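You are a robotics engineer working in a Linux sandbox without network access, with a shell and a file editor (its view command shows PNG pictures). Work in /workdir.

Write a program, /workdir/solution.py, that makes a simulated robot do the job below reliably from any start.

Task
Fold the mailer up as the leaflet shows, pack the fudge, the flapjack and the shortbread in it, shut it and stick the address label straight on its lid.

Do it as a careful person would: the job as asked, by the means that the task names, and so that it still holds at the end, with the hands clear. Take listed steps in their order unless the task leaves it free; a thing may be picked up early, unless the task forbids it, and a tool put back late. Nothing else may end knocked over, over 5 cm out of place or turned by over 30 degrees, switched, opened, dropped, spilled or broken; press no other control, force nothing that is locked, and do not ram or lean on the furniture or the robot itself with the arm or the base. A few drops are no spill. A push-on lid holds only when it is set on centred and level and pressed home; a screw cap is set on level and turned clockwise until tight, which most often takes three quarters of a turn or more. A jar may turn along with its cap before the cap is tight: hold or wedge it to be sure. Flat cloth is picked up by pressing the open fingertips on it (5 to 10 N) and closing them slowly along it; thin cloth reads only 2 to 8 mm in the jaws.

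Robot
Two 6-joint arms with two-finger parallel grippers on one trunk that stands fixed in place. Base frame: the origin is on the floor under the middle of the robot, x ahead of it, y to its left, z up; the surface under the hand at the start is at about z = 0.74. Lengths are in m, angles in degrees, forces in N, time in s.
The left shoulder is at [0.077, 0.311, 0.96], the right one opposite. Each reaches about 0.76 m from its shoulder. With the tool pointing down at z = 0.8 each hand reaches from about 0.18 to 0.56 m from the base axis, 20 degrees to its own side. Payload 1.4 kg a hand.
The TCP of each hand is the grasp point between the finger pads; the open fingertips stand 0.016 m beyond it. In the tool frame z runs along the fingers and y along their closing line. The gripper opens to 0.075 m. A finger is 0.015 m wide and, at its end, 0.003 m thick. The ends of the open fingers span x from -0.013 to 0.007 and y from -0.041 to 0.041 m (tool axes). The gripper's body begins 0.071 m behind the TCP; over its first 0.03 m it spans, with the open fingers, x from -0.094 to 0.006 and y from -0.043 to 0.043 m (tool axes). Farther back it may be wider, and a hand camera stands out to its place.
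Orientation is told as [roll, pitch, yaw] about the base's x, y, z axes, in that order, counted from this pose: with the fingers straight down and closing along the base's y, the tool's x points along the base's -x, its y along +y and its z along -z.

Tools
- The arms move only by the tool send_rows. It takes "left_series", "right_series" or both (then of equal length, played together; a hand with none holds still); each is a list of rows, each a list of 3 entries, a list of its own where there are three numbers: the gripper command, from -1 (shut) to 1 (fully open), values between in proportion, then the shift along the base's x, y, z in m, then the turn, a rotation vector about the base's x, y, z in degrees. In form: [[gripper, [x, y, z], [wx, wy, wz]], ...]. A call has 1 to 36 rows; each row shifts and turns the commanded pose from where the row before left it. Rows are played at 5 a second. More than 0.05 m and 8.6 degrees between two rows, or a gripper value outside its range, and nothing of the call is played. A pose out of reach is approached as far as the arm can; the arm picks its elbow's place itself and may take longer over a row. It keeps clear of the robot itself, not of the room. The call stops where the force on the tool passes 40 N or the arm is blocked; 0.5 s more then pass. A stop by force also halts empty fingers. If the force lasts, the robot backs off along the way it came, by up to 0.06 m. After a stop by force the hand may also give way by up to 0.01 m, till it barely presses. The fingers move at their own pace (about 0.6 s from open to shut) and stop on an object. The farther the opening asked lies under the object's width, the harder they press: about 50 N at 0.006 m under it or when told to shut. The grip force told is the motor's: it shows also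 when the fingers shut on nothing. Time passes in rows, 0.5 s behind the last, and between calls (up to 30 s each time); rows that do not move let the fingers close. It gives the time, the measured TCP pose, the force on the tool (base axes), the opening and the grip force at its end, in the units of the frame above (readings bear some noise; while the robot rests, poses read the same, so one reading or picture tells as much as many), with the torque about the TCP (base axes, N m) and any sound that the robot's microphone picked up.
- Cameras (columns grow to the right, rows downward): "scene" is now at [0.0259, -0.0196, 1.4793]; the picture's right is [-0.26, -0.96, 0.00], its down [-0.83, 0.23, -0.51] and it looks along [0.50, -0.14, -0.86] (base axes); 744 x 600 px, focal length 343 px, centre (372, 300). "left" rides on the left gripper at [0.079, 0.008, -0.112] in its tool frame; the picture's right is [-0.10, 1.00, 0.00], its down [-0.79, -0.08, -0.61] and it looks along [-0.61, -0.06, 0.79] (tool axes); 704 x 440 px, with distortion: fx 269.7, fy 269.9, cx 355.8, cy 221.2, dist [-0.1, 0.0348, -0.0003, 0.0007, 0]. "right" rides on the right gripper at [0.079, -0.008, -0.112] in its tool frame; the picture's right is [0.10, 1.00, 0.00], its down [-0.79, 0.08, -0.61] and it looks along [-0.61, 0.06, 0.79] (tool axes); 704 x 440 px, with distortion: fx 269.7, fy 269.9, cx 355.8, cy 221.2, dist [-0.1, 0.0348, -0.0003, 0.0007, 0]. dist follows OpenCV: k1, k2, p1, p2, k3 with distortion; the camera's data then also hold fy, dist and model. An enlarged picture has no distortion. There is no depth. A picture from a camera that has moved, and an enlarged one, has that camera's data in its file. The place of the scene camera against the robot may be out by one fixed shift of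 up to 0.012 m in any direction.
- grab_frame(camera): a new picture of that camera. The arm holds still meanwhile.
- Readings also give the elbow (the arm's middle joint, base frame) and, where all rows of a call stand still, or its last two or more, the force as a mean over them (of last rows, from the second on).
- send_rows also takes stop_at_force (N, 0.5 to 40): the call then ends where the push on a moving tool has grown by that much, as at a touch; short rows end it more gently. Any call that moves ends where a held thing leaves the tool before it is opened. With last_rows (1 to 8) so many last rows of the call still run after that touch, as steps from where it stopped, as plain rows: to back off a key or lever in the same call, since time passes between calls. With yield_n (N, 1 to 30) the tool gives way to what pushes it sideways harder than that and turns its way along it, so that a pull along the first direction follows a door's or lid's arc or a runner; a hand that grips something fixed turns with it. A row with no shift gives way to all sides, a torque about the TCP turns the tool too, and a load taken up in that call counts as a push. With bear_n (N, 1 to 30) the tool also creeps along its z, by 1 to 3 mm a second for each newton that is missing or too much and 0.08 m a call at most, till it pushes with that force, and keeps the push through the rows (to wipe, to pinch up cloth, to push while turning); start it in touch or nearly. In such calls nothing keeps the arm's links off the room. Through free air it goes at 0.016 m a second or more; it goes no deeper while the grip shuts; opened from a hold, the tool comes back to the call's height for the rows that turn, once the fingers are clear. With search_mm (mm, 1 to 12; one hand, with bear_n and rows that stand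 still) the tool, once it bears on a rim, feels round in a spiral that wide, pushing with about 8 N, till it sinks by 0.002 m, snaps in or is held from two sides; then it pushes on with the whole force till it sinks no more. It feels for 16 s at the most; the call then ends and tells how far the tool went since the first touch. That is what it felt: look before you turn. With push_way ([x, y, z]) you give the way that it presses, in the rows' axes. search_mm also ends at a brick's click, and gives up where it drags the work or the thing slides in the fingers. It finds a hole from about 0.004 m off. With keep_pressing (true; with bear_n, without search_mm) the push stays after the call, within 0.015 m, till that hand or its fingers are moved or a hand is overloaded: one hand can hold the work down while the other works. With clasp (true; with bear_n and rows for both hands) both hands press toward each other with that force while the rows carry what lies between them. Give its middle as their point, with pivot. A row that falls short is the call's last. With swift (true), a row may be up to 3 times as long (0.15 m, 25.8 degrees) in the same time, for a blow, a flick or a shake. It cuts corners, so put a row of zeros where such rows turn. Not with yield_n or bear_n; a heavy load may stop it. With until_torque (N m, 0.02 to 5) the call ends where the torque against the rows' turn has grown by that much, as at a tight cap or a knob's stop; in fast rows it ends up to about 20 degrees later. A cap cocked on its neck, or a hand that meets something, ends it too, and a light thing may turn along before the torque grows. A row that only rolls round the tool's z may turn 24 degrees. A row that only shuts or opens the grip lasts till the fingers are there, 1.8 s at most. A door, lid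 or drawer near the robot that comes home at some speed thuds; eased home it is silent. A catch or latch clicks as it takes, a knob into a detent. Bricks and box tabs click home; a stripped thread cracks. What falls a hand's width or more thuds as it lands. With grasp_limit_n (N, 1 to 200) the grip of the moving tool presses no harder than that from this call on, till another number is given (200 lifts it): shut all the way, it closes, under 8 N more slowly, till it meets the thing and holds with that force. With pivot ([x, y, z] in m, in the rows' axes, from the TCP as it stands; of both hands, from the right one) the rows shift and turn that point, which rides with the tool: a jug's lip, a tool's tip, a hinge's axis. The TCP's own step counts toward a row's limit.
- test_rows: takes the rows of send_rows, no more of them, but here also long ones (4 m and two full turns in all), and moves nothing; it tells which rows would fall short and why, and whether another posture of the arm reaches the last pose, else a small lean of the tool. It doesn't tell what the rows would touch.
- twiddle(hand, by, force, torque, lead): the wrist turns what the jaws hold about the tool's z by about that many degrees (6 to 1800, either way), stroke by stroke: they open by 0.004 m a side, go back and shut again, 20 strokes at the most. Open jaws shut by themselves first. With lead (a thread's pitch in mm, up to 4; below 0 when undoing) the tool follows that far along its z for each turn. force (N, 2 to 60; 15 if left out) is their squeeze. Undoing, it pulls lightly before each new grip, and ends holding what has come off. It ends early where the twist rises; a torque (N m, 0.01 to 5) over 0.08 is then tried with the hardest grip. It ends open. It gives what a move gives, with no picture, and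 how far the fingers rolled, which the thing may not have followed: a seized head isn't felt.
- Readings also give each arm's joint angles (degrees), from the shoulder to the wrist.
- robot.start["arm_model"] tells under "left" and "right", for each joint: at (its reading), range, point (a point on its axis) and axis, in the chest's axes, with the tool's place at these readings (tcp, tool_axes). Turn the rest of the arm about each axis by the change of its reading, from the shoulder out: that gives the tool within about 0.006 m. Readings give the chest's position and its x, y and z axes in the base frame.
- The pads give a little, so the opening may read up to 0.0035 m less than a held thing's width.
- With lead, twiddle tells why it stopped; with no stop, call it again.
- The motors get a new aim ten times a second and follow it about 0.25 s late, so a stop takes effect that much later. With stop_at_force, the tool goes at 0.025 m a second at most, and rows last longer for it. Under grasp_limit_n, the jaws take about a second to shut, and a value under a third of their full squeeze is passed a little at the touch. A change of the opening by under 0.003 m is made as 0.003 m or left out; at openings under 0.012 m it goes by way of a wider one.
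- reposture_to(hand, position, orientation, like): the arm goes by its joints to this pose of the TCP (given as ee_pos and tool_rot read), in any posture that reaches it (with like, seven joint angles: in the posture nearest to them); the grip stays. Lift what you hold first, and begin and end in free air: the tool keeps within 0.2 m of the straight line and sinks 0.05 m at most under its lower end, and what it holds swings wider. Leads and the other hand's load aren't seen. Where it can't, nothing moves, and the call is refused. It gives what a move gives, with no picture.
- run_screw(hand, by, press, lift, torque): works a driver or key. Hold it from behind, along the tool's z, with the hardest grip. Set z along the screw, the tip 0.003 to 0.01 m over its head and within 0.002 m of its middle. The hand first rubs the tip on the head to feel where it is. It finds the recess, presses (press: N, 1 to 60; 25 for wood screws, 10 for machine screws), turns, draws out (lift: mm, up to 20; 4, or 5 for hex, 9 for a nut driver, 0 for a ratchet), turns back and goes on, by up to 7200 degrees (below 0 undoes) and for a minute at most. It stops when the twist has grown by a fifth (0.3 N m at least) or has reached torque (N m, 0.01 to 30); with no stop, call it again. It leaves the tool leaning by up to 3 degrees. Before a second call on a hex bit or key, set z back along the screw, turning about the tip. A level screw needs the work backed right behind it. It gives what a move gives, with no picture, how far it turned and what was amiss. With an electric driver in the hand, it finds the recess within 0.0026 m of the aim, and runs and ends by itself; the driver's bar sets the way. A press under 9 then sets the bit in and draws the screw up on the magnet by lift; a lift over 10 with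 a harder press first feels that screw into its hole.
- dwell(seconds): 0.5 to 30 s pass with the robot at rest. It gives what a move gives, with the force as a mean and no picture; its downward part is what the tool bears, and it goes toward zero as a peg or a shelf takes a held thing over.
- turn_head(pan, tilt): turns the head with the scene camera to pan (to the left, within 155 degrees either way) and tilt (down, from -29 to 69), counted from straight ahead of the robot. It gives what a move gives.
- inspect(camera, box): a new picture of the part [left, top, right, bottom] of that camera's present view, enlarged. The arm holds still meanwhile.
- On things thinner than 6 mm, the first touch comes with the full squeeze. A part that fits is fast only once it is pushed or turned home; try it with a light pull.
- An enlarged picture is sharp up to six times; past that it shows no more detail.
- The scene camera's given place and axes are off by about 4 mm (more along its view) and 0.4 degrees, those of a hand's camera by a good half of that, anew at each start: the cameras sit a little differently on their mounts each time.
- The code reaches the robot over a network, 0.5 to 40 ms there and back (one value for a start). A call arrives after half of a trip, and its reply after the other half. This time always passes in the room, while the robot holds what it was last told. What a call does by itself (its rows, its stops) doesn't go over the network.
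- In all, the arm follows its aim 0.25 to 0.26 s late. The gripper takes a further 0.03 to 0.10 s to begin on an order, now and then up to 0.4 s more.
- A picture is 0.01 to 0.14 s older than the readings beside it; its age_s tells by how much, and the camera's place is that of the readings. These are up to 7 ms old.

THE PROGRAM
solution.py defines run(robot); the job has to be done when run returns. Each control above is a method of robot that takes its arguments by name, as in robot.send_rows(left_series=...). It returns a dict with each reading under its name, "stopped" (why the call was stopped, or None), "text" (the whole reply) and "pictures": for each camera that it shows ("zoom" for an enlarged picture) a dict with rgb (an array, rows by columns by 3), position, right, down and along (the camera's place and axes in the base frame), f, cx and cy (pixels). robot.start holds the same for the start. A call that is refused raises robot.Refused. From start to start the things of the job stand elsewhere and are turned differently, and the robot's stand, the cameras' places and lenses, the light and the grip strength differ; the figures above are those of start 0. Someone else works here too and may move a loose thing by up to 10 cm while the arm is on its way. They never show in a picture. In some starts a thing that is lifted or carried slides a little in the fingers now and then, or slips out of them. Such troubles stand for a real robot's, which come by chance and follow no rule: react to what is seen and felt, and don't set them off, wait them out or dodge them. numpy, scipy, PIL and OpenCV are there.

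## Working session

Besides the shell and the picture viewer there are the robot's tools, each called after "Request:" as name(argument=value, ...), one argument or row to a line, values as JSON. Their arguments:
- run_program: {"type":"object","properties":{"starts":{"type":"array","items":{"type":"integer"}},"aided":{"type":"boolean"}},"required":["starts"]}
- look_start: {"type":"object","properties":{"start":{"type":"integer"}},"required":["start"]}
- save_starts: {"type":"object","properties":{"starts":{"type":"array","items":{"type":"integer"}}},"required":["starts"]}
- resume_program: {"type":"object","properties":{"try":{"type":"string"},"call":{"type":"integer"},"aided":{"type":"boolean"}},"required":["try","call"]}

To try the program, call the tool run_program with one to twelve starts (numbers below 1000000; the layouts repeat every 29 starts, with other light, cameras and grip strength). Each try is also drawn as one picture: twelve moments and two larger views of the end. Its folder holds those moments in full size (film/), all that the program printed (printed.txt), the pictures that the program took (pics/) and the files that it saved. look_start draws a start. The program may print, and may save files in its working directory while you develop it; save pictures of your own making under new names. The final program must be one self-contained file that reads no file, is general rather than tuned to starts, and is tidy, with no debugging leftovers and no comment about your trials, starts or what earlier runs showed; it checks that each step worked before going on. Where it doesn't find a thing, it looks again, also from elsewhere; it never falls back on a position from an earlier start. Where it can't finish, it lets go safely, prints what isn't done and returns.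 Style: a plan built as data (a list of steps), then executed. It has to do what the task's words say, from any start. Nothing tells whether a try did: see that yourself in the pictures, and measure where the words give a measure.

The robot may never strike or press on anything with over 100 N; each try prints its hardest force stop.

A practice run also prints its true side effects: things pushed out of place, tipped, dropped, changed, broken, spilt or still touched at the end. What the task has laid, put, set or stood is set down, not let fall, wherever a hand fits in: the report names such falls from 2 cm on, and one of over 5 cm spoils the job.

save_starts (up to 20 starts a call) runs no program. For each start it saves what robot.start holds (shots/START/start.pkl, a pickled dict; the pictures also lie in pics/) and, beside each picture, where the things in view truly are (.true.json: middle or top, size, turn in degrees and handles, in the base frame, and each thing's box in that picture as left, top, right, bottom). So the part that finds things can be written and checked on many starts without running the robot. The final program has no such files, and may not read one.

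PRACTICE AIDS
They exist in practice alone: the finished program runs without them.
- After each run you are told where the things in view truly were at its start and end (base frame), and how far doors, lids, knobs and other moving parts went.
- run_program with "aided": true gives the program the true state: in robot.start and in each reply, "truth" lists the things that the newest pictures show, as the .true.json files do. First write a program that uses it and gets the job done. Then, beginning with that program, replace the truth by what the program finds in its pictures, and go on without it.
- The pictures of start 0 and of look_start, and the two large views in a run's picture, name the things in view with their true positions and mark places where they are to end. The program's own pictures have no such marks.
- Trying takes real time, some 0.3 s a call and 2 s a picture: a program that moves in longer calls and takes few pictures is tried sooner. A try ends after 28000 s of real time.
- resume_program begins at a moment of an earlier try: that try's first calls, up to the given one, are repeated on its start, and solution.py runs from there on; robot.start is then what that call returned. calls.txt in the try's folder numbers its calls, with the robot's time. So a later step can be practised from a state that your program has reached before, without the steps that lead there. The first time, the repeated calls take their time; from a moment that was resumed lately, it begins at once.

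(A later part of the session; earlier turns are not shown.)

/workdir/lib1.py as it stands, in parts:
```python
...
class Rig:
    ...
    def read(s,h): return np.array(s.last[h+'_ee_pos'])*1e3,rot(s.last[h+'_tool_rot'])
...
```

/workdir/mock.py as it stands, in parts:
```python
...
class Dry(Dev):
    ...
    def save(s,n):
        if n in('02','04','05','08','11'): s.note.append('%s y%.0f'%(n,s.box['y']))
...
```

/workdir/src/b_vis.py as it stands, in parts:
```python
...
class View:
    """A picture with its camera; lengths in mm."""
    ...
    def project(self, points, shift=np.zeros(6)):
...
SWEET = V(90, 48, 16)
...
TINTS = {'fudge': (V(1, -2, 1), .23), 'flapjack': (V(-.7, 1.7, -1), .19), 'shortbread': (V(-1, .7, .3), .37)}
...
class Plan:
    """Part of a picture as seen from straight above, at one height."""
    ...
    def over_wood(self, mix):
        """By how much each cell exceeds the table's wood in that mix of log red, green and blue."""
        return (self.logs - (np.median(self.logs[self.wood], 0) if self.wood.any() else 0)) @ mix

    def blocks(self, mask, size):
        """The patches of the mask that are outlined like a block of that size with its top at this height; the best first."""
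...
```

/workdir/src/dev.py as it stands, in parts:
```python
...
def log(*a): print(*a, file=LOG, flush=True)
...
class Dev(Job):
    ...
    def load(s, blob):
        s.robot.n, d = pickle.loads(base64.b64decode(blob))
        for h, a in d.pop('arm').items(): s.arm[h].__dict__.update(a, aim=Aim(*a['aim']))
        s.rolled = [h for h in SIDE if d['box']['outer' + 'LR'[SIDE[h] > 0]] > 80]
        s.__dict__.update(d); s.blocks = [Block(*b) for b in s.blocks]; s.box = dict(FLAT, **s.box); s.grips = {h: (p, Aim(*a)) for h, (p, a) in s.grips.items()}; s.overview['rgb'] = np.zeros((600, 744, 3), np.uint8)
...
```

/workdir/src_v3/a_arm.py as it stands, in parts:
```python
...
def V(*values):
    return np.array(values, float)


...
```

Request:
run_program(
  starts=[2,4,5,6],
  aided=true,
)

```text
start 2: the program ran to its end; ended at 580 s after 319 calls; force stops 0; side effects: none; picture: runs/079_start2/film.png
truly, at the start (base frame, m): mailer middle [0.441, -0.147, 0.741], turned -88.0 degrees; fudge middle [0.406, 0.218, 0.756], turned -101.0 degrees; mailer inside top [0.445, -0.147, 0.743], turned -88.0 degrees; flapjack middle [0.493, 0.206, 0.756], turned -98.0 degrees; shortbread middle [0.579, 0.194, 0.756], turned -95.0 degrees; address label middle [0.461, -0.51, 0.815], turned -57.0 degrees; mailer front wall middle [0.346, -0.15, 0.741], turned to 0.0 degrees (shut 90.0, open 0.0); mailer right front ear middle [0.351, -0.273, 0.741], turned to -0.0 degrees (shut 90.0, open 0.0); mailer right outer wall middle [0.446, -0.28, 0.741], turned to 0.0 degrees (shut 90.0, open 0.0); mailer right wall top middle [0.447, -0.318, 0.741], turned to 0.0 degrees (shut 90.0, open 0.0); mailer left front ear middle [0.342, -0.028, 0.741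], turned to -0.0 degrees (shut 90.0, open 0.0); mailer right inner wall middle [0.449, -0.355, 0.741], turned to 0.0 degrees (shut 90.0, open 0.0); orange t-shirt middle [0.42, 0.411, 0.751], its own corners (two of the hem, then the upper outer ends) [[0.54, 0.435, 0.753], [0.538, 0.37, 0.749], [0.452, 0.341, 0.749], [0.453, 0.484, 0.751]], the middle of its top edge [0.546, 0.414, 0.748], 27% lying open; mailer back wall middle [0.537, -0.144, 0.741], turned to -0.0 degrees (shut 90.0, open 0.0); mailer right back ear middle [0.54, -0.266, 0.741], turned to 0.0 degrees (shut 90.0, open 0.0); mailer left outer wall middle [0.437, -0.014, 0.741], turned to 0.0 degrees (shut 90.0, open 0.0)
truly, at the end (base frame, m): mailer middle [0.354, -0.073, 0.741], turned -88.0 degrees; fudge middle [0.364, -0.124, 0.751], turned 6.0 degrees; mailer inside top [0.358, -0.073, 0.743], turned -88.0 degrees; flapjack middle [0.358, -0.017, 0.751], turned -2.0 degrees; shortbread middle [0.579, 0.194, 0.756], turned -95.0 degrees; address label middle [0.461, -0.51, 0.815], turned -57.0 degrees; mailer right lid wing middle [0.42, -0.184, 0.871], turned to 0.2 degrees (shut 90.0, open 0.0); mailer right wall top middle [0.357, -0.168, 0.811], turned to 88.3 degrees (shut 90.0, open 0.0); orange t-shirt middle [0.42, 0.411, 0.751], its own corners (two of the hem, then the upper outer ends) [[0.54, 0.435, 0.753], [0.538, 0.37, 0.749], [0.452, 0.341, 0.749], [0.453, 0.484, 0.751]], the middle of its top edge [0.546, 0.414, 0.748], 27% lying open; mailer right outer wall middle [0.357, -0.171, 0.776], turned to 89.6 degrees (shut 90.0, open 0.0); mailer right inner wall middle [0.357, -0.164, 0.777], turned to 91.1 degrees (shut 90.0, open 0.0); label feeder middle [0.493, -0.49,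 0.777], turned -57.0 degrees; mailer tuck flap middle [0.418, -0.071, 0.961], turned to -1.3 degrees (shut 90.0, open 0.0); mailer lid middle [0.417, -0.071, 0.87], turned to -0.0 degrees (shut 90.0, open 0.0); mailer front wall middle [0.293, -0.075, 0.776], turned to 90.5 degrees (shut 90.0, open 0.0); home bakes board middle [0.493, 0.206, 0.744], turned -98.0 degrees
truly, parts that move: mailer front wall turns from 90 (shut) to 0 (open) degrees: 0 at the start, -37.4 to 91.8 on the way, 90.5 at the end; mailer right front ear turns from 90 (shut) to 0 (open) degrees: -0 at the start, -0 to 146.6 on the way, 89.6 at the end; mailer right outer wall turns from 90 (shut) to 0 (open) degrees: 0 at the start, -2.4 to 90.3 on the way, 89.6 at the end; mailer right wall top turns from 90 (shut) to 0 (open) degrees: 0 at the start, -0.1 to 99.3 on the way, 88.3 at the end; mailer left front ear turns from 90 (shut) to 0 (open) degrees: -0 at the start, -0 to 139 on the way, 89.6 at the end; mailer right inner wall turns from 90 (shut) to 0 (open) degrees: 0 at the start, -0.2 to 106.4 on the way, 91.1 at the end; mailer back wall turns from 90 (shut) to 0 (open) degrees: -0 at the start, -0.8 to 152.5 on the way, 89.5 at the end; mailer right back ear turns from 90 (shut) to 0 (open) degrees: 0 at the start, -24.5 to 143.2 on the way, 89.5 at the end
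Trying to crease the back wall: the arm was stopped: stopped in row 2 (left hand): the arm was blocked; the commanded pose is now the measured one.
Trying to crease the back wall: the front wall is not firmly in the jaws.
Trying to pack the shortbread: the shortbread is not under the hand.
Trying to pack the shortbread: the shortbread is not under the hand.
Trying to pack the shortbread: the shortbread is not under the hand.

start 4: the program ran to its end; ended at 583 s after 347 calls; force stops 1, the hardest at 40 N; side effects: none; picture: runs/079_start4/film.png
truly, at the start (base frame, m): mailer middle [0.44, -0.002, 0.741], turned -61.0 degrees; fudge middle [0.502, 0.286, 0.756], turned -84.0 degrees; mailer inside top [0.443, 0.0, 0.743], turned -61.0 degrees; flapjack middle [0.588, 0.3, 0.756], turned -81.0 degrees; shortbread middle [0.674, 0.313, 0.756], turned -78.0 degrees; address label middle [0.478, -0.372, 0.815], turned -72.0 degrees; mailer left inner wall middle [0.338, 0.18, 0.741], turned to 0.0 degrees (shut 90.0, open 0.0); mailer left wall top middle [0.356, 0.148, 0.741], turned to 0.0 degrees (shut 90.0, open 0.0); mailer left back ear middle [0.463, 0.151, 0.741], turned to 0.0 degrees (shut 90.0, open 0.0); mailer left outer wall middle [0.375, 0.114, 0.741], turned to 0.0 degrees (shut 90.0, open 0.0); mailer left lid wing middle [0.551, 0.19, 0.741], turned to 0.0 degrees (shut 90.0, open 0.0); label feeder middle [0.514, -0.36, 0.777], turned -72.0 degrees; home bakes board middle [0.588, 0.3, 0.744], turned -81.0 degrees; mailer left front ear middle [0.297, 0.059, 0.741], turned to -0.0 degrees (shut 90.0, open 0.0); orange t-shirt middle [0.42, 0.511, 0.751], its own corners (two of the hem, then the upper outer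 ends) [[0.54, 0.535, 0.753], [0.538, 0.47, 0.749], [0.452, 0.441, 0.749], [0.453, 0.584, 0.751]], the middle of its top edge [0.545, 0.514, 0.748], 27% lying open; mailer back wall middle [0.524, 0.045, 0.741], turned to -0.0 degrees (shut 90.0, open 0.0)
truly, at the end (base frame, m): mailer middle [0.347, -0.046, 0.741], turned -75.0 degrees; fudge middle [0.362, -0.096, 0.751], turned 11.0 degrees; mailer inside top [0.351, -0.044, 0.743], turned -75.0 degrees; flapjack middle [0.334, 0.008, 0.751], turned 16.0 degrees; shortbread middle [0.312, 0.232, 0.748], turned -6.0 degrees; address label middle [0.478, -0.372, 0.815], turned -72.0 degrees; mailer right lid wing middle [0.434, -0.139, 0.871], turned to 0.2 degrees (shut 90.0, open 0.0); mailer right wall top middle [0.372, -0.137, 0.811], turned to 90.0 degrees (shut 90.0, open 0.0); orange t-shirt middle [0.42, 0.511, 0.751], its own corners (two of the hem, then the upper outer ends) [[0.54, 0.535, 0.753], [0.538, 0.47, 0.749], [0.452, 0.441, 0.749], [0.453, 0.584, 0.751]], the middle of its top edge [0.545, 0.514, 0.748], 27% lying open; label feeder middle [0.514, -0.36, 0.777], turned -72.0 degrees; mailer right outer wall middle [0.373, -0.141, 0.776], turned to 89.6 degrees (shut 90.0, open 0.0); mailer left lid wing middle [0.375, 0.079, 0.871], turned to 1.5 degrees (shut 90.0, open 0.0); mailer right inner wall middle [0.371, -0.134, 0.777], turned to 89.4 degrees (shut 90.0, open 0.0); mailer left wall top middle [0.322, 0.046, 0.811], turned to 90.1 degrees (shut 90.0, open 0.0); mailer tuck flap middle [0.404, -0.03, 0.961], turned to -1.3 degrees (shut 90.0, open 0.0); mailer front wall middle [0.288, -0.062, 0.776], turned to 90.5 degrees (shut 90.0, open 0.0)
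truly, parts that move: mailer left inner wall turns from 90 (shut) to 0 (open) degrees: 0 at the start, 0 to 111 on the way, 89.3 at the end; mailer left wall top turns from 90 (shut) to 0 (open) degrees: 0 at the start, 0 to 98.6 on the way, 90.1 at the end; mailer left back ear turns from 90 (shut) to 0 (open) degrees: 0 at the start, -50.5 to 141.6 on the way, 89.6 at the end; mailer left outer wall turns from 90 (shut) to 0 (open) degrees: 0 at the start, -1.8 to 90.3 on the way, 89.6 at the end; mailer left lid wing turns from 90 (shut) to 0 (open) degrees: 0 at the start, 0 to 2.8 on the way, 1.5 at the end; mailer left front ear turns from 90 (shut) to 0 (open) degrees: -0 at the start, -0 to 137.3 on the way, 89.6 at the end; mailer back wall turns from 90 (shut) to 0 (open) degrees: -0 at the start, -0.3 to 152.7 on the way, 90.2 at the end; mailer right front ear turns from 90 (shut) to 0 (open) degrees: -0 at the start, -0 to 146.4 on the way, 89.6 at the end
Trying to raise the front wall: the arm was stopped: stopped in row 1 (left hand): the force on the tool passed its limit at 40 N (the readings are from after the stop); the commanded pose is now the measured one.
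Trying to draw the mailer near: the front wall is not firmly in the jaws.
Trying to pack the shortbread: the arm was stopped: out of reach.
Trying to pack the shortbread: the arm was stopped: out of reach.
Trying to pack the shortbread: the arm was stopped: out of reach.

start 5: the program ran to its end; ended at 697 s after 415 calls; force stops 1, the hardest at 40 N; side effects: none; picture: runs/079_start5/film.png
truly, at the start (base frame, m): mailer middle [0.383, -0.176, 0.741], turned -106.0 degrees; fudge middle [0.341, 0.196, 0.756], turned -85.0 degrees; mailer inside top [0.387, -0.177, 0.743], turned -106.0 degrees; flapjack middle [0.428, 0.209, 0.756], turned -82.0 degrees; shortbread middle [0.514, 0.221, 0.756], turned -79.0 degrees; address label middle [0.402, -0.502, 0.815], turned -90.0 degrees; mailer right outer wall middle [0.347, -0.304, 0.741], turned to 0.0 degrees (shut 90.0, open 0.0); mailer back wall middle [0.476, -0.203, 0.741], turned to -0.0 degrees (shut 90.0, open 0.0); mailer front wall middle [0.291, -0.15, 0.741], turned to 0.0 degrees (shut 90.0, open 0.0); mailer right back ear middle [0.441, -0.32, 0.741], turned to 0.0 degrees (shut 90.0, open 0.0); mailer right wall top middle [0.336, -0.34, 0.741], turned to 0.0 degrees (shut 90.0, open 0.0); mailer right front ear middle [0.258, -0.268, 0.741], turned to -0.0 degrees (shut 90.0, open 0.0); orange t-shirt middle [0.32, 0.411, 0.751], its own corners (two of the hem, then the upper outer ends) [[0.44, 0.435, 0.753], [0.438, 0.37, 0.749], [0.352, 0.341, 0.749], [0.353, 0.484, 0.751]], the middle of its top edge [0.446, 0.414, 0.748], 27% lying open; mailer right inner wall middle [0.326, -0.376, 0.741], turned to 0.0 degrees (shut 90.0, open 0.0); mailer left outer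 wall middle [0.42, -0.048, 0.741], turned to 0.0 degrees (shut 90.0, open 0.0); mailer lid middle [0.566, -0.228, 0.741], turned to -0.0 degrees (shut 90.0, open 0.0)
truly, at the end (base frame, m): mailer middle [0.428, -0.033, 0.741], turned -92.0 degrees; shortbread middle [0.428, -0.035, 0.751], turned -2.0 degrees; address label middle [0.442, -0.062, 0.811], turned -94.0 degrees; orange t-shirt middle [0.32, 0.411, 0.751], its own corners (two of the hem, then the upper outer ends) [[0.44, 0.435, 0.753], [0.438, 0.37, 0.749], [0.352, 0.341, 0.749], [0.353, 0.484, 0.751]], the middle of its top edge [0.446, 0.414, 0.748], 27% lying open; home bakes board middle [0.428, 0.209, 0.744], turned -82.0 degrees; label feeder middle [0.44, -0.503, 0.777], turned -90.0 degrees; mailer right wall top middle [0.425, -0.129, 0.811], turned to 88.6 degrees (shut 90.0, open 0.0); mailer right front ear middle [0.39, -0.127, 0.775], turned to 89.5 degrees (shut 90.0, open 0.0); mailer right outer wall middle [0.425, -0.132, 0.776], turned to 89.6 degrees (shut 90.0, open 0.0); mailer right inner wall middle [0.425, -0.125, 0.777], turned to 91.2 degrees (shut 90.0, open 0.0); mailer right lid wing middle [0.426, -0.121, 0.782], turned to 88.7 degrees (shut 90.0, open 0.0); mailer left wall top middle [0.432, 0.062, 0.811], turned to 89.0 degrees (shut 90.0, open 0.0); mailer left front ear middle [0.398, 0.063, 0.775], turned to 89.5 degrees (shut 90.0, open 0.0); mailer left outer wall middle [0.432, 0.065, 0.776], turned to 89.6 degrees (shut 90.0, open 0.0); mailer left inner wall middle [0.432, 0.058, 0.777], turned to 90.4 degrees (shut 90.0, open 0.0); mailer left lid wing middle [0.432, 0.054, 0.782], turned to 89.1 degrees (shut 90.0, open 0.0)
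truly, parts that move: mailer right outer wall turns from 90 (shut) to 0 (open) degrees: 0 at the start, -2.1 to 90.3 on the way, 89.6 at the end; mailer back wall turns from 90 (shut) to 0 (open) degrees: -0 at the start, -0.9 to 151.7 on the way, 91.1 at the end; mailer front wall turns from 90 (shut) to 0 (open) degrees: 0 at the start, -37.4 to 98.2 on the way, 89.3 at the end; mailer right back ear turns from 90 (shut) to 0 (open) degrees: 0 at the start, -22.8 to 144.2 on the way, 89.5 at the end; mailer right wall top turns from 90 (shut) to 0 (open) degrees: 0 at the start, -0.1 to 99.4 on the way, 88.6 at the end; mailer right front ear turns from 90 (shut) to 0 (open) degrees: -0 at the start, -0 to 149.5 on the way, 89.5 at the end; mailer right inner wall turns from 90 (shut) to 0 (open) degrees: 0 at the start, -0.2 to 111 on the way, 91.2 at the end; mailer left outer wall turns from 90 (shut) to 0 (open) degrees: 0 at the start, -1.9 to 90.3 on the way, 89.6 at the end
Trying to raise the front wall: the arm was stopped: stopped in row 4 (right hand): the force on the tool passed its limit at 40 N (the readings are from after the stop); the commanded pose is now the measured one.
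The label lies 1.4 degrees off straight.

start 6: the program ran to its end; ended at 708 s after 411 calls; force stops 0; side effects: none; picture: runs/079_start6/film.png
truly, at the start (base frame, m): mailer middle [0.367, -0.017, 0.741], turned -59.0 degrees; fudge middle [0.294, 0.298, 0.756], turned -96.0 degrees; mailer inside top [0.371, -0.015, 0.743], turned -59.0 degrees; flapjack middle [0.381, 0.294, 0.756], turned -93.0 degrees; shortbread middle [0.468, 0.29, 0.756], turned -90.0 degrees; address label middle [0.362, -0.362, 0.815], turned -74.0 degrees; home bakes board middle [0.381, 0.294, 0.744], turned -93.0 degrees; mailer left inner wall middle [0.26, 0.161, 0.741], turned to 0.0 degrees (shut 90.0, open 0.0); mailer left back ear middle [0.385, 0.137, 0.741], turned to 0.0 degrees (shut 90.0, open 0.0); mailer left wall top middle [0.279, 0.129, 0.741], turned to 0.0 degrees (shut 90.0, open 0.0); mailer front wall middle [0.285, -0.066, 0.741], turned to 0.0 degrees (shut 90.0, open 0.0); mailer left outer wall middle [0.299, 0.097, 0.741], turned to 0.0 degrees (shut 90.0, open 0.0); mailer left lid wing middle [0.472, 0.178, 0.741], turned to 0.0 degrees (shut 90.0, open 0.0); mailer left front ear middle [0.223, 0.039, 0.741], turned to -0.0 degrees (shut 90.0, open 0.0); mailer right front ear middle [0.349, -0.171, 0.741], turned to -0.0 degrees (shut 90.0, open 0.0); mailer right outer wall middle [0.436, -0.131, 0.741], turned to 0.0 degrees (shut 90.0, open 0.0)
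truly, at the end (base frame, m): mailer middle [0.458, -0.014, 0.741], turned -88.0 degrees; mailer inside top [0.462, -0.014, 0.743], turned -88.0 degrees; shortbread middle [0.46, -0.013, 0.751], turned 3.0 degrees; address label middle [0.456, -0.036, 0.81], turned -89.0 degrees; label feeder middle [0.398, -0.352, 0.777], turned -74.0 degrees; home bakes board middle [0.381, 0.294, 0.744], turned -93.0 degrees; orange t-shirt middle [0.321, 0.511, 0.751], its own corners (two of the hem, then the upper outer ends) [[0.44, 0.535, 0.753], [0.438, 0.47, 0.749], [0.352, 0.441, 0.749], [0.353, 0.584, 0.751]], the middle of its top edge [0.446, 0.514, 0.748], 27% lying open; mailer right wall top middle [0.462, -0.109, 0.811], turned to 89.0 degrees (shut 90.0, open 0.0); mailer right front ear middle [0.428, -0.111, 0.775], turned to 89.5 degrees (shut 90.0, open 0.0); mailer right outer wall middle [0.463, -0.113, 0.776], turned to 89.6 degrees (shut 90.0, open 0.0); mailer right inner wall middle [0.462, -0.106, 0.777], turned to 90.5 degrees (shut 90.0, open 0.0); mailer right lid wing middle [0.463, -0.102, 0.782], turned to 89.0 degrees (shut 90.0, open 0.0); mailer left wall top middle [0.454, 0.081, 0.811], turned to 88.4 degrees (shut 90.0, open 0.0); mailer left front ear middle [0.42, 0.079, 0.775], turned to 89.5 degrees (shut 90.0, open 0.0); mailer left outer wall middle [0.454, 0.084, 0.776], turned to 89.6 degrees (shut 90.0, open 0.0); mailer left inner wall middle [0.455, 0.077, 0.777], turned to 91.0 degrees (shut 90.0, open 0.0)
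truly, parts that move: mailer left inner wall turns from 90 (shut) to 0 (open) degrees: 0 at the start, 0 to 111 on the way, 91 at the end; mailer left back ear turns from 90 (shut) to 0 (open) degrees: 0 at the start, -49.8 to 140.3 on the way, 89.6 at the end; mailer left wall top turns from 90 (shut) to 0 (open) degrees: 0 at the start, -0.1 to 95 on the way, 88.4 at the end; mailer front wall turns from 90 (shut) to 0 (open) degrees: 0 at the start, -36.7 to 97.9 on the way, 89.3 at the end; mailer left outer wall turns from 90 (shut) to 0 (open) degrees: 0 at the start, -0.3 to 90.3 on the way, 89.6 at the end; mailer left lid wing turns from 90 (shut) to 0 (open) degrees: 0 at the start, 0 to 92.7 on the way, 89.1 at the end; mailer left front ear turns from 90 (shut) to 0 (open) degrees: -0 at the start, -0 to 139.2 on the way, 89.5 at the end; mailer right front ear turns from 90 (shut) to 0 (open) degrees: -0 at the start, -0 to 144.8 on the way, 89.5 at the end
Trying to draw the mailer near: the front wall is not firmly in the jaws.
Trying to turn in the left ears: the front wall is not firmly in the jaws.
The label lies 2.4 degrees off straight.
```

```bash
cd /workdir; ./sm 079 | cut -c1-200 | grep -v -E '^  == (0[0345689]|1[0167]) '
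```

```text
# 079_start2
  65   STOP stopped in row 4 (right hand): the held thing left the tool; the comma
  == 01 69 92s M(429 -146 1|-86 t0) front=46
  == 02 75 103s M(360 -111 0|-89 t0) 
  96   STOP stopped in row 2 (left hand): the arm was blocked; the commanded pose
  !! step 4 crease the back wall [('set_back', 1095), ('insist', 680), ('move', 1653), ('move', 638)] Trouble('the arm was stopped: stopped in row 2 (left hand): the arm was blocked; the commanded pos
  !! step 4 crease the back wall [('set_back', 1084), ('hold_front', 1018), ('grip_front', 1001), ('check_card', 689)] Trouble('the front wall is not firmly in the jaws')
  172   STOP stopped in row 5 (left hand): the held thing left the tool; the comman
  == 07 186 381s M(370 -110 1|-89 t0) bearR=-23 
  212   STOP stopped in row 5 (right hand): the held thing left the tool; the comma
  213   STOP stopped in row 7 (right hand): the held thing left the tool; the comma
  == 12 253 494s M(360 -54 0|-89 t0) fud(34 7 10|1 t0) 
  == 13 276 525s M(354 -73 0|-88 t0) fud(33 7 10|0 t0) fla(-36 4 10|-1 t0) 
  == 14 283 537s M(354 -73 0|-88 t0) fud(51 8 10|4 t0) fla(-56 6 10|-4 t0) 
  !! step 15 pack the shortbread [('pack', 1308), ('pick', 1270)] Trouble('the shortbread is not under the hand')
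  !! step 15 pack the shortbread [('pack', 1308), ('pick', 1270)] Trouble('the shortbread is not under the hand')
  !! step 15 pack the shortbread [('pack', 1308), ('pick', 1270)] Trouble('the shortbread is not under the hand')
  GAVE UP at 15
# 079_start4
  58   STOP stopped in row 1 (left hand): the force on the tool passed its limit a
  !! step 1 raise the front wall [('raise_front', 960), ('tip_front', 945), ('move', 1653), ('move', 638)] Trouble('the arm was stopped: stopped in row 1 (left hand): the force on the tool passed its 
  == 01 70 84s M(435 -5 0|-60 t0) front=36
  !! step 2 draw the mailer near [('draw_in', 979), ('grip_front', 1001), ('check_card', 689)] Trouble('the front wall is not firmly in the jaws')
  91   STOP stopped in row 10 (left hand): the held thing left the tool; the comma
  == 02 100 137s M(372 -48 3|-90 t2) back=2
  163   STOP stopped in row 5 (left hand): the held thing left the tool; the comman
  164   STOP stopped in row 7 (left hand): the held thing left the tool; the comman
  == 07 177 311s M(388 -38 1|-92 t0) bearR=-23 
  204   STOP stopped in row 6 (right hand): the held thing left the tool; the comma
  == 12 245 424s M(376 6 0|-90 t0) fud(34 1 10|-1 t0) 
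  == 13 266 452s M(359 -11 0|-82 t0) fud(35 1 10|-1 t0) fla(-34 -0 10|0 t0) 
  == 14 274 465s M(359 -12 0|-82 t0) fud(53 1 10|-4 t0) fla(-55 1 10|0 t0) 
  295 499s pack:1311 l [0. 0. 0.][0. 0. 0.] F[ 0  2 -1] w48.0/15 left hand out of reach, approached as far as the arm can: row 13 (row 13: the arm would meet the robot's body; short by 0.014 m and 4.0
  !! step 15 pack the shortbread [('pack', 1311), ('move', 1653), ('move', 638)] Trouble('the arm was stopped: out of reach')
  298 504s withdraw:722 l [0. 0. 0.][0. 0. 0.] F[-1  0  0] w64.0/0 left hand out of reach, approached as far as the arm can: row 1 (row 1: the arm would meet the robot's body; short by 0.017 m and 0.0
  330 559s draw_near:1253 l [0. 0. 0.][0. 0. 0.] F[-2 -1  1] w0.0/33 left hand out of reach, approached as far as the arm can: row 20 (row 20: joint 6 at its end (1 is at the shoulder); short by 0.015
  !! step 15 pack the shortbread [('pack', 1308), ('pick', 1264), ('draw_near', 1253), ('move', 1653), ('move', 638)] Trouble('the arm was stopped: out of reach')
  341 574s draw_near:1253 l [0. 0. 0.][0. 0. 0.] F[-5 -3  0] w0.0/44 left hand out of reach, approached as far as the arm can: row 20 (row 20: joint 6 at its end (1 is at the shoulder); short by 0.01 
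  !! step 15 pack the shortbread [('pack', 1308), ('pick', 1264), ('draw_near', 1253), ('move', 1653), ('move', 638)] Trouble('the arm was stopped: out of reach')
  GAVE UP at 15
# 079_start5
  45   STOP stopped in row 4 (right hand): the force on the tool passed its limit
  !! step 1 raise the front wall [('raise_front', 960), ('tip_front', 941), ('move', 1653), ('move', 638)] Trouble('the arm was stopped: stopped in row 4 (right hand): the force on the tool passed its
  == 01 91 120s M(363 -169 1|-106 t0) front=49
  == 02 96 129s M(361 -138 2|-93 t1) 
  157   STOP stopped in row 5 (left hand): the held thing left the tool; the comman
  == 07 170 300s M(372 -135 1|-92 t0) bearR=-22 
  196   STOP stopped in row 5 (right hand): the held thing left the tool; the comma
  197   STOP stopped in row 4 (right hand): the held thing left the tool; the comma
  == 12 240 418s M(361 -65 0|-91 t0) fud(37 2 10|0 t0) 
  == 13 262 447s M(361 -65 0|-91 t0) fud(37 2 10|0 t0) fla(-32 1 10|0 t0) 
  == 14 268 458s M(361 -65 0|-91 t0) fud(53 2 10|-1 t0) fla(-55 3 10|-1 t0) 
  == 15 293 490s M(360 -67 0|-92 t0) 
  == 18 337 573s M(430 -33 0|-92 t0) fud(53 1 10|-1 t0) fla(-55 2 10|-1 t0) sho(2 0 10|0 t0) flap=49 lid=36
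  == 19 365 619s M(430 -33 0|-92 t0) 
  == 20 397 666s M(429 -34 0|-92 t0) LAB(443 -62 811|-94 t2) 
  == 21 415 696s M(428 -33 0|-92 t0) LAB(442 -62 811|-94 t2) 
# 079_start6
  58   STOP stopped in row 3 (left hand): the held thing left the tool; the comman
  == 01 62 78s M(358 -24 1|-59 t0) front=50
  !! step 2 draw the mailer near [('draw_in', 979), ('grip_front', 1001), ('check_card', 689)] Trouble('the front wall is not firmly in the jaws')
  == 02 79 120s M(377 -21 5|-89 t3) front=85 back=3
  !! step 5 turn in the left ears [('fold_ears', 1110), ('hold_front', 1018), ('grip_front', 1001), ('check_card', 689)] Trouble('the front wall is not firmly in the jaws')
  149   STOP stopped in row 5 (left hand): the held thing left the tool; the comman
  == 07 163 312s M(406 -20 1|-90 t0) bearR=-20 
  == 12 234 430s M(382 6 0|-90 t0) fud(35 2 10|0 t0) 
  == 13 259 461s M(382 6 0|-90 t0) fud(35 2 10|0 t0) fla(-35 3 10|0 t0) 
  == 14 267 474s M(383 6 0|-90 t0) fud(53 2 10|0 t0) fla(-56 3 10|-1 t0) 
  == 15 292 505s M(383 6 0|-90 t0) 
  == 18 337 589s M(465 -15 0|-89 t0) fud(53 -1 10|-1 t0) fla(-56 1 10|-1 t0) sho(-1 1 10|0 t0) LAB(362 -362 815|-74 t0) flap=53 lid=39 
  == 19 364 634s M(465 -15 0|-89 t0) LAB(362 -362 815|-74 t0) 
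  == 20 393 677s M(464 -15 0|-90 t0) LAB(460 -37 810|-91 t2) 
  == 21 411 708s M(458 -14 0|-88 t0) LAB(456 -36 810|-89 t2) 
```

View /workdir/runs/079_start5/film.png

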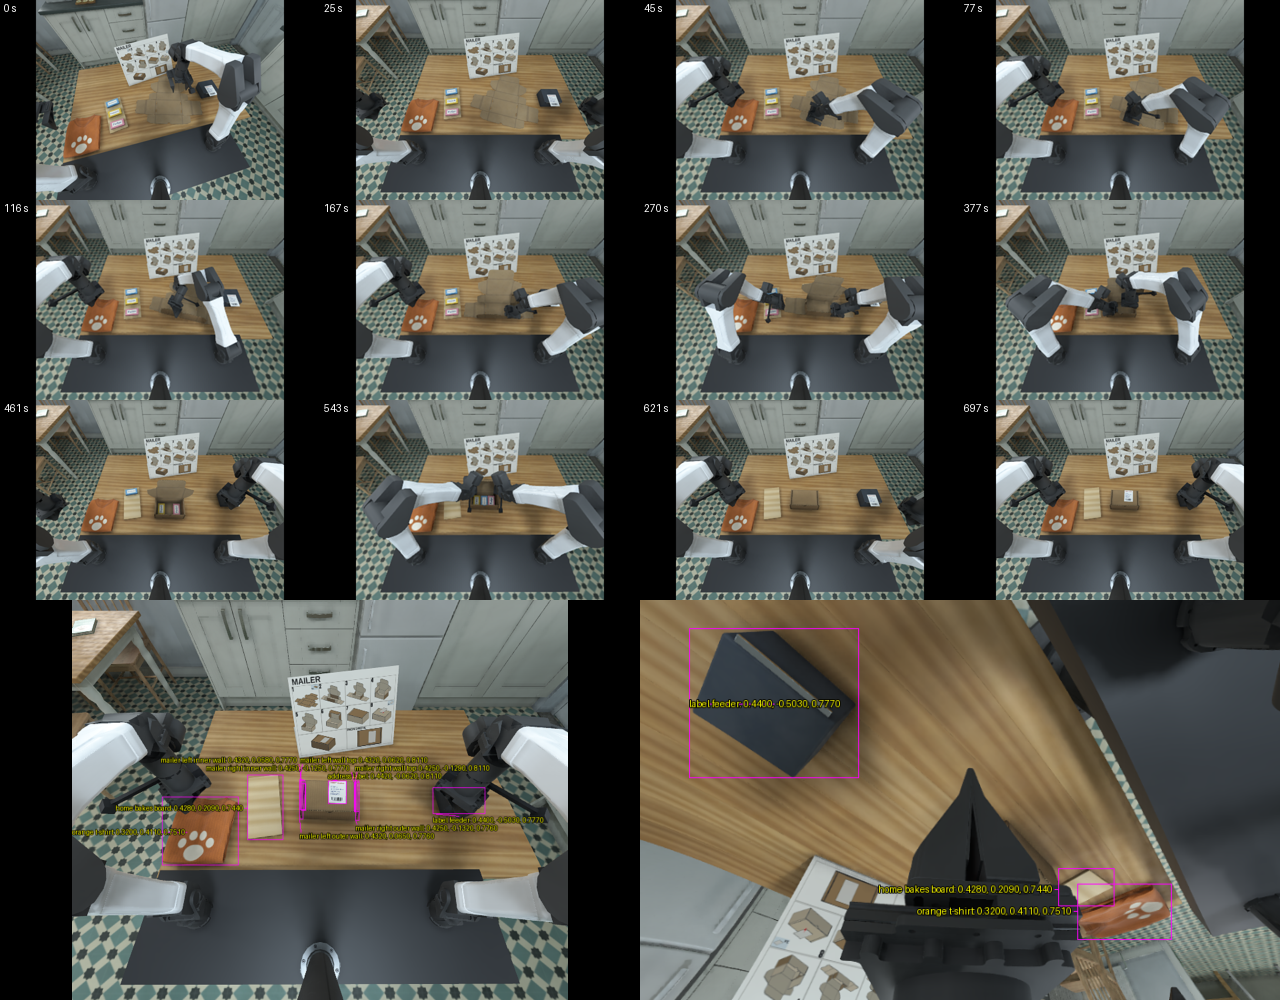

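```bash
cd /workdir; ./lp 079_start2 | awk '/saved 12/{f=1} f' | head -48 | cut -c1-150
```

```text
== saved 12 at call 253 494s M(360 -54 0|-89) fud(34 7 10|1) 
254 498s stand_aside:711 l [0.2 0.4 -0.1] F[4 -5 -5] w0.0/14 stops so far: 1 M(360 -54 0|-89) fud(34 7 10|1) 
 inside flapjack 0.00
 find_sweet flapjack (array([511.3, 200.6, 756. ]), 83, 1.1)
 find_sweet flapjack (array([511.3, 200.4, 756. ]), 82, 1.1)
258 502s pick:1267 l [0. -0.9 3.6] F[-1 -10 0] w72.0/0 stops so far: 1 M(360 -54 0|-89) fud(34 7 10|1) 
 find_sweet flapjack (array([509.8, 202.3, 756. ]), 81, 2.1)
260 503s pick:1276 l [0.5 0.8 3.6] F[0 8 0] w72.0/0 stops so far: 1 M(360 -54 0|-89) fud(34 7 10|1) 
262 506s pick:1278 l [0.9 0.7 10.4] F[0 0 4] w72.0/0 stops so far: 1 M(360 -54 0|-89) fud(34 7 10|1) 
263 507s pick:1283 l [1. -2.5 -5.1] F[0 3 0] w72.0/0 stops so far: 1 M(360 -54 0|-89) fud(34 7 10|1) 
264 510s pick:1284 l [1. -2.9 -4.5] F[0 2 0] w47.7/14 stops so far: 1 M(360 -54 0|-89) fud(34 7 10|1) 
265 511s pick:1287 l [0.5 -2.6 -9.4] F[1 6 -4] w47.7/14 stops so far: 1 M(360 -54 0|-89) fud(34 7 10|1) 
266 514s pack:1311 l [-3.5 -2.8 -4.2] F[2 3 -2] w47.7/14 stops so far: 1 M(354 -73 0|-88) fud(33 7 10|0) 
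268 516s pack:1314 l [-1.5 -3.9 -1.7] F[-2 -2 2] w47.7/14 stops so far: 1 M(354 -73 0|-88) fud(33 7 10|0) fla(-38 -2 32|-1 t1) 
272 521s pack:1317 l [1.5 1.4 3.7] F[1 0 2] w47.7/13 stops so far: 1 M(354 -73 0|-88) fud(33 7 10|0) fla(-36 4 10|-1) 
273 522s pack:1318 l [1.3 1.5 1.2] F[0 1 1] w54.6/0 stops so far: 1 M(354 -73 0|-88) fud(33 7 10|0) fla(-36 4 10|-1) 
274 523s pack:1319 l [0.6 1.6 -3.2] F[-8 -4 0] w54.6/0 stops so far: 1 M(354 -73 0|-88) fud(33 7 10|0) fla(-36 4 10|-1) 
275 525s leave_box:1338 l [3.2 3.9 3.3] F[4 2 0] w54.6/0 stops so far: 1 M(354 -73 0|-88) fud(33 7 10|0) fla(-36 4 10|-1) 
 inside flapjack 0.55
== saved 13 at call 276 525s M(354 -73 0|-88) fud(33 7 10|0) fla(-36 4 10|-1) 
277 528s spread:1328 l [2.6 3.4 4.4] F[8 4 -1] w2.5/0 stops so far: 1 M(354 -73 0|-88) fud(33 7 10|0) fla(-36 4 10|-1) 
280 532s spread:1330 l [-0.2 -0.3 1.1] F[-4 -3 3] w0.0/39 stops so far: 1 M(354 -73 0|-88) fud(33 7 10|0) fla(-36 4 10|-1) 
281 534s spread:1331 l [0.8 -1. 0.2] F[0 0 0] w46.0/0 stops so far: 1 M(354 -73 0|-88) fud(51 8 10|4) fla(-56 6 10|-3) 
282 535s spread:1332 l [-1.8 -1.3 -5.8] F[-2 -1 -1] w43.0/0 stops so far: 1 M(354 -73 0|-88) fud(51 8 10|4) fla(-56 6 10|-4) 
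283 537s leave_box:1338 l [0.2 0.7 -0.1] F[6 2 0] w43.0/0 stops so far: 1 M(354 -73 0|-88) fud(51 8 10|4) fla(-56 6 10|-4) 
== saved 14 at call 283 537s M(354 -73 0|-88) fud(51 8 10|4) fla(-56 6 10|-4) 
284 541s stand_aside:711 l [-0.8 -0.6 1.1] F[4 -3 -4] w0.0/39 stops so far: 1 M(354 -73 0|-88) fud(51 8 10|4) fla(-56 6 10|-4) 
 inside shortbread 0.00
 find_sweet shortbread (array([598.5, 187.9, 756. ]), 85, 1.1)
 find_sweet shortbread (array([597.3, 187. , 756. ]), 85, 1.0)
288 545s pick:1267 l [-1.1 -6.3 -8.9] F[0 10 -2] w72.0/0 stops so far: 1 M(354 -73 0|-88) fud(51 8 10|4) fla(-56 6 10|-4) 
 find_sweet shortbread None
!! step 15 pack the shortbread [('pack', 1308), ('pick', 1270)] Trouble('the shortbread is not under the hand')
290 546s withdraw:722 l [0.1 0.4 -6.5] F[1 13 -1] w75.0/0 stops so far: 1 M(354 -73 0|-88) fud(51 8 10|4) fla(-56 6 10|-4) 
291 548s withdraw:722 l [1.8 3.6 1.6] F[0 -1 0] w75.0/0 stops so far: 1 M(354 -73 0|-88) fud(51 8 10|4) fla(-56 6 10|-4) 
292 549s withdraw:722 l [1.3 5.4 8.3] F[0 1 0] w75.0/0 stops so far: 1 M(354 -73 0|-88) fud(51 8 10|4) fla(-56 6 10|-4) 
293 552s park:707 l [1.3 12.1 5.3] F[0 1 -1] w0.0/38 stops so far: 1 M(354 -73 0|-88) fud(51 8 10|4) fla(-56 6 10|-4) 
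294 553s park:707 r [-0.7 -0.3 -0.3] F[1 1 -2] w0.0/39 stops so far: 1 M(354 -73 0|-88) fud(51 8 10|4) fla(-56 6 10|-4) 
296 554s stand_aside:711 l [-0.6 5.1 8.7] F[2 -2 -4] w0.0/38 stops so far: 1 M(354 -73 0|-88) fud(51 8 10|4) fla(-56 6 10|-4) 
 inside shortbread 0.00
 find_sweet shortbread (array([598.2, 187.8, 756. ]), 86, 1.3)
 find_sweet shortbread (array([597.3, 187.1, 756. ]), 84, 0.9)
300 559s pick:1267 l [-1.9 1.2 0.2] F[-1 -11 0] w72.0/0 stops so far: 1 M(354 -73 0|-88) fud(51 8 10|4) fla(-56 6 10|-4) 
 find_sweet shortbread None
!! step 15 pack the shortbread [('pack', 1308), ('pick', 1270)] Trouble('the shortbread is not under the hand')
302 560s withdraw:722 l [2.3 10.9 20.6] F[0 4 3] w75.0/0 stops so far: 1 M(354 -73 0|-88) fud(51 8 10|4) fla(-56 6 10|-4) 
303 562s withdraw:722 l [1.2 2.6 3. ] F[1 1 -1] w75.0/0 stops so far: 1 M(354 -73 0|-88) fud(51 8 10|4) fla(-56 6 10|-4) 
304 563s withdraw:722 l [2.4 1.6 3.9] F[2 -4 -4] w75.0/0 stops so far: 1 M(354 -73 0|-88) fud(51 8 10|4) fla(-56 6 10|-4) 
```

```bash
cd /workdir; ./lp 079_start4 | awk '/saved 12/{f=1} f' | grep -v -E 'park|withdraw|stand_aside' | head -50 | sed -E 's/ (fud|fla)\([^)]*\)//g' | cut -c1-190
```

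```text
== saved 12 at call 245 424s M(376 6 0|-90) 
 inside flapjack 0.00
 find_sweet flapjack (array([584. , 305.1, 756. ]), 99, 1.7)
 find_sweet flapjack (array([584.3, 305. , 756. ]), 100, 1.1)
250 431s pick:1267 l [2. -1.3 0.3] F[0 -2 0] w72.1/0 M(376 6 0|-90) 
 find_sweet flapjack (array([586.6, 303.5, 756. ]), 98, 1.8)
252 432s pick:1276 l [1.8 -3. -6.7] F[1 -4 1] w72.1/0 M(376 6 0|-90) 
254 435s pick:1278 l [-0.3 2.7 17.3] F[1 -1 5] w72.2/1 M(376 6 0|-90) 
255 436s pick:1283 l [-0.3 -1.8 -0.2] F[-1 4 -1] w72.1/0 M(376 6 0|-90) 
256 439s pick:1284 l [-0.3 1.5 5.1] F[1 -1 0] w47.3/15 M(376 6 0|-90) 
257 440s pick:1287 l [1.7 -3.3 -4.1] F[2 -12 -1] w47.3/14 M(376 6 0|-90) 
258 443s pack:1311 l [-1.8 -1.2 -0.3] F[-1 -3 -1] w47.3/15 M(359 -11 0|-82) 
260 446s pack:1314 l [1.3 -0.9 6.2] F[-2 -2 3] w47.3/15 M(359 -11 0|-82) 
262 448s pack:1317 l [0.9 0.3 7.5] F[-1 -2 5] w47.3/15 M(359 -11 0|-82) 
263 449s pack:1318 l [-1.1 -0.1 1.3] F[-2 -2 1] w55.3/0 M(359 -11 0|-82) 
264 450s pack:1319 l [0.3 0.6 -3.8] F[0 0 -2] w55.3/0 M(359 -11 0|-82) 
265 452s leave_box:1338 l [1.7 0.8 -0.5] F[5 3 2] w55.3/0 M(359 -11 0|-82) 
 inside flapjack 0.52
== saved 13 at call 266 452s M(359 -11 0|-82) 
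267 456s spread:1328 l [2.7 1.8 0.8] F[6 0 -2] w0.0/24 M(359 -11 0|-82) 
271 460s spread:1330 l [1.5 2.6 4.8] F[0 -1 1] w0.0/24 M(359 -11 0|-82) 
272 462s spread:1331 l [1.7 2.6 2.6] F[-1 0 -1] w46.0/0 M(359 -12 0|-82) 
273 463s spread:1332 l [-1.7 1.4 -1.7] F[-1 0 -4] w43.0/0 M(359 -12 0|-82) 
274 465s leave_box:1338 l [0.6 -0.5 0.2] F[5 2 0] w43.0/0 M(359 -12 0|-82) 
== saved 14 at call 274 465s M(359 -12 0|-82) 
 inside shortbread 0.00
 find_sweet shortbread (array([671.3, 320.2, 756. ]), 104, 2.0)
 find_sweet shortbread (array([670. , 319.2, 756. ]), 102, 1.0)
279 473s draw_near:1253 l [3.7 1. 2.7] F[-2 -16 0] w0.0/45 M(359 -12 0|-82) 
283 480s draw_near:1255 l [-0.9 -2.5 -8.8] F[1 2 -2] w0.0/45 M(359 -12 0|-82) 
 find_sweet shortbread (array([599.5, 306.3, 756. ]), 102, 1.8)
 find_sweet shortbread (array([598.4, 305.7, 756. ]), 102, 1.1)
287 488s pick:1267 l [0.4 -1.9 -0. ] F[-1 4 1] w72.1/0 M(359 -12 0|-82) 
 find_sweet shortbread (array([600.7, 304.1, 756. ]), 102, 2.3)
289 489s pick:1276 l [-1.1 -0.7 3.5] F[1 0 0] w72.1/0 M(359 -12 0|-82) 
291 492s pick:1278 l [1.1 -0.1 16.5] F[0 -1 6] w72.1/0 M(359 -12 0|-82) 
292 492s pick:1283 l [1.6 -3.3 -4.1] F[0 -4 0] w72.1/0 M(359 -12 0|-82) 
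293 495s pick:1284 l [1.7 -2.3 -3.7] F[-1 -4 0] w48.0/15 M(359 -12 0|-82) 
294 496s pick:1287 l [0.9 -6.7 -12.5] F[0 11 -3] w48.0/15 M(359 -12 0|-82) 
295 499s pack:1311 l [0. 0. 0.] F[0 2 -1] w48.0/15 left hand out of reach, approached as far as the arm can: row 13 (row 13: the arm would meet the robot's body; short by
!! step 15 pack the shortbread [('pack', 1311), ('move', 1653), ('move', 638)] Trouble('the arm was stopped: out of reach')
296 501s recover:873 l [3. 0.2 3.4] F[0 0 2] w48.0/14 M(342 -37 0|-72) 
 inside shortbread 0.00
 find_sweet shortbread (array([315.3, 173.8, 756. ]), 3, 1.6)
 find_sweet shortbread (array([314.6, 173.8, 756. ]), 4, 1.0)
308 515s draw_near:1253 l [5.1 1.3 1.7] F[-2 1 4] w0.0/34 M(347 -44 0|-75) 
312 523s draw_near:1255 l [-1.1 -2.9 -1.9] F[1 0 -2] w0.0/34 M(347 -44 0|-75) 
 find_sweet shortbread (array([306.6, 236.2, 756. ]), 2, 1.3)
 find_sweet shortbread (array([306.5, 236.1, 756. ]), 2, 1.0)
316 528s draw_near:1253 l [2.6 2.4 2.7] F[-3 2 4] w0.0/34 M(347 -44 0|-75) 
```

```bash
cd /workdir; ls runs/079_start2/pics | tail -14; cat mont.py
```

```text
343_left.json
343_left.png
349_zoom.json
349_zoom.png
351_zoom.json
351_zoom.png
352_scene.json
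352_scene.png
353_zoom.json
353_zoom.png
355_left.json
355_left.png
361_zoom.json
361_zoom.png
import sys
from PIL import Image, ImageDraw
def mont(files,out,cols=3,w=600):
    ims=[Image.open(f).convert('RGB') for f in files]
    h=max(int(i.height*w/i.width) for i in ims)
    rows=(len(ims)+cols-1)//cols
    W=Image.new('RGB',(cols*w,rows*h))
    for k,i in enumerate(ims):
        i=i.resize((w,int(i.height*w/i.width)),Image.LANCZOS); ImageDraw.Draw(i).text((3,3),files[k].split('/')[-1][:-4],fill=(255,255,0))
        W.paste(i,((k%cols)*w,(k//cols)*h))
    W.save(out)
if __name__=='__main__':
    import os
    if os.path.exists('pics/m.png'): os.remove('pics/m.png')
    mont(sys.argv[3:],'pics/m.png',int(sys.argv[1]),int(sys.argv[2]))
```

```bash
cd /workdir; cd runs/079_start2/pics; L=$(ls *_left.png | tail -4); cd /workdir; python3 mont.py 2 560 $(for f in $L; do echo runs/079_start2/pics/$f; done); echo $L
```

```text
300_left.png 331_left.png 343_left.png 355_left.png
```

View /workdir/pics/m.png

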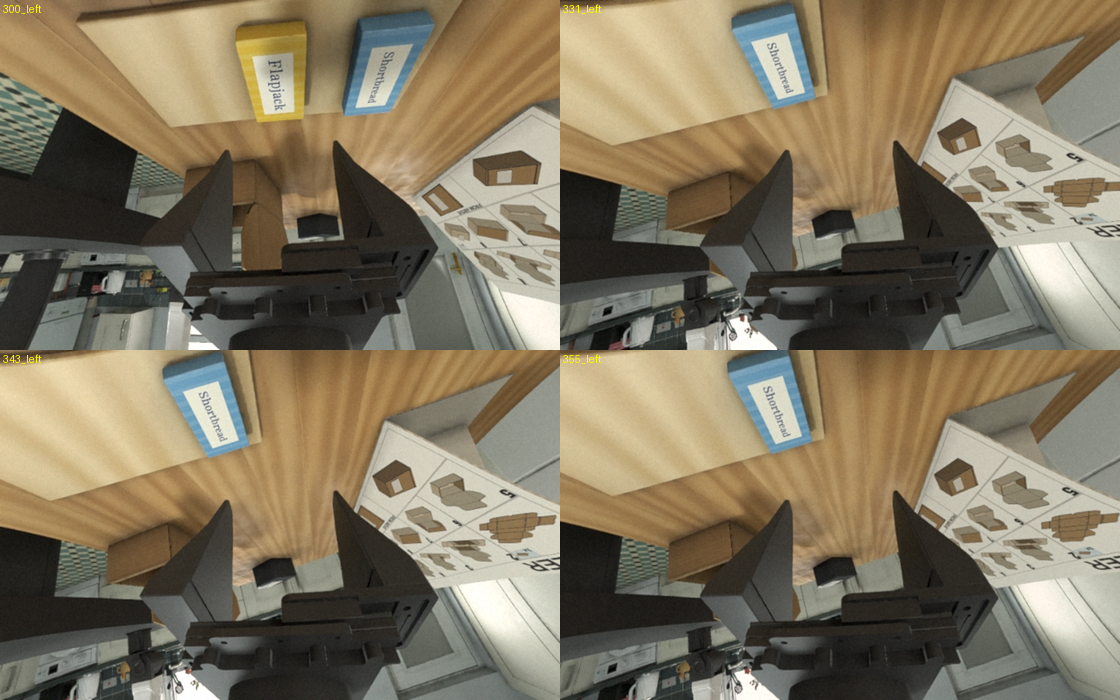

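```bash
cd /workdir; cat st.py | head -30; cat runs/079_start2/pics/331_left.json | head -c 600; grep -E '^28[89] ' runs/079_start2/calls.txt | cut -c1-300
```

```text
import os; os.chdir('/workdir')
for f in('src/a_arm.py','src/b_vis.py','src/c_rig.py','src/d_job.py','geo.py','chk.py'): exec(open(f).read())
np.set_printoptions(precision=1,suppress=True,linewidth=200)
{"position": [0.5892, 0.3263, 0.8844], "right": [0.9898, -0.1419, 0.0098], "down": [-0.0682, -0.4126, 0.9083], "along": [-0.1248, -0.8998, -0.4181], "f": 269.7, "cx": 355.8, "cy": 221.2, "fy": 269.9, "dist": [-0.1, 0.0348, -0.0003, 0.0007, 0], "model": "radial", "age_s": 0.052}288 545.1 s send_rows
289 545.2 s grab_frame
```

```bash
cd /workdir; cat > t23.py <<'EOF'
exec(open('/workdir/st.py').read())
import json,pickle,glob
from PIL import Image
def pic(f):
    d=json.load(open(f+'.json')); d['rgb']=np.array(Image.open(f+'.png').convert('RGB')); return d
v=View(pic('runs/079_start2/pics/331_left'))
print(v.project(V(579,194,764)), v.project(V(597,187,764)))
plan=Plan(v,V(597,187),170,764); mix,c=TINTS['shortbread']
m=(plan.over_wood(mix)>c)&(plan.logs.max(-1)>np.log(50))
print(plan.blocks(m,SWEET))
im=np.uint8(np.clip(np.exp(plan.logs)-6,0,255)); im2=im.copy(); im2[m&plan.seen]=(255,0,0)
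Image.fromarray(np.hstack([im,im2])[::-1]).resize((908,454)).save('pics/m.png')
n,d=pickle.load(open('runs/079_start2/state_14.pkl','rb')); print(d['arm']['left']['offsets'],d['arm']['left']['mount'],d['arm']['left']['trim'],d['scene_shift'])
EOF
python3 t23.py
```

```text
[367. 136.] [395.5 140.6]
[]
[ 0.  -0.   0.5 -4.6 -2.   1.8] [-0.7  0.9 -3.9 -0.   0.  -0. ] [ 0.1  0.3 -0.1  0.1 -0.2  0.1] [21.3  4.6 -4.1  0.5  0.4 -1.5]
```

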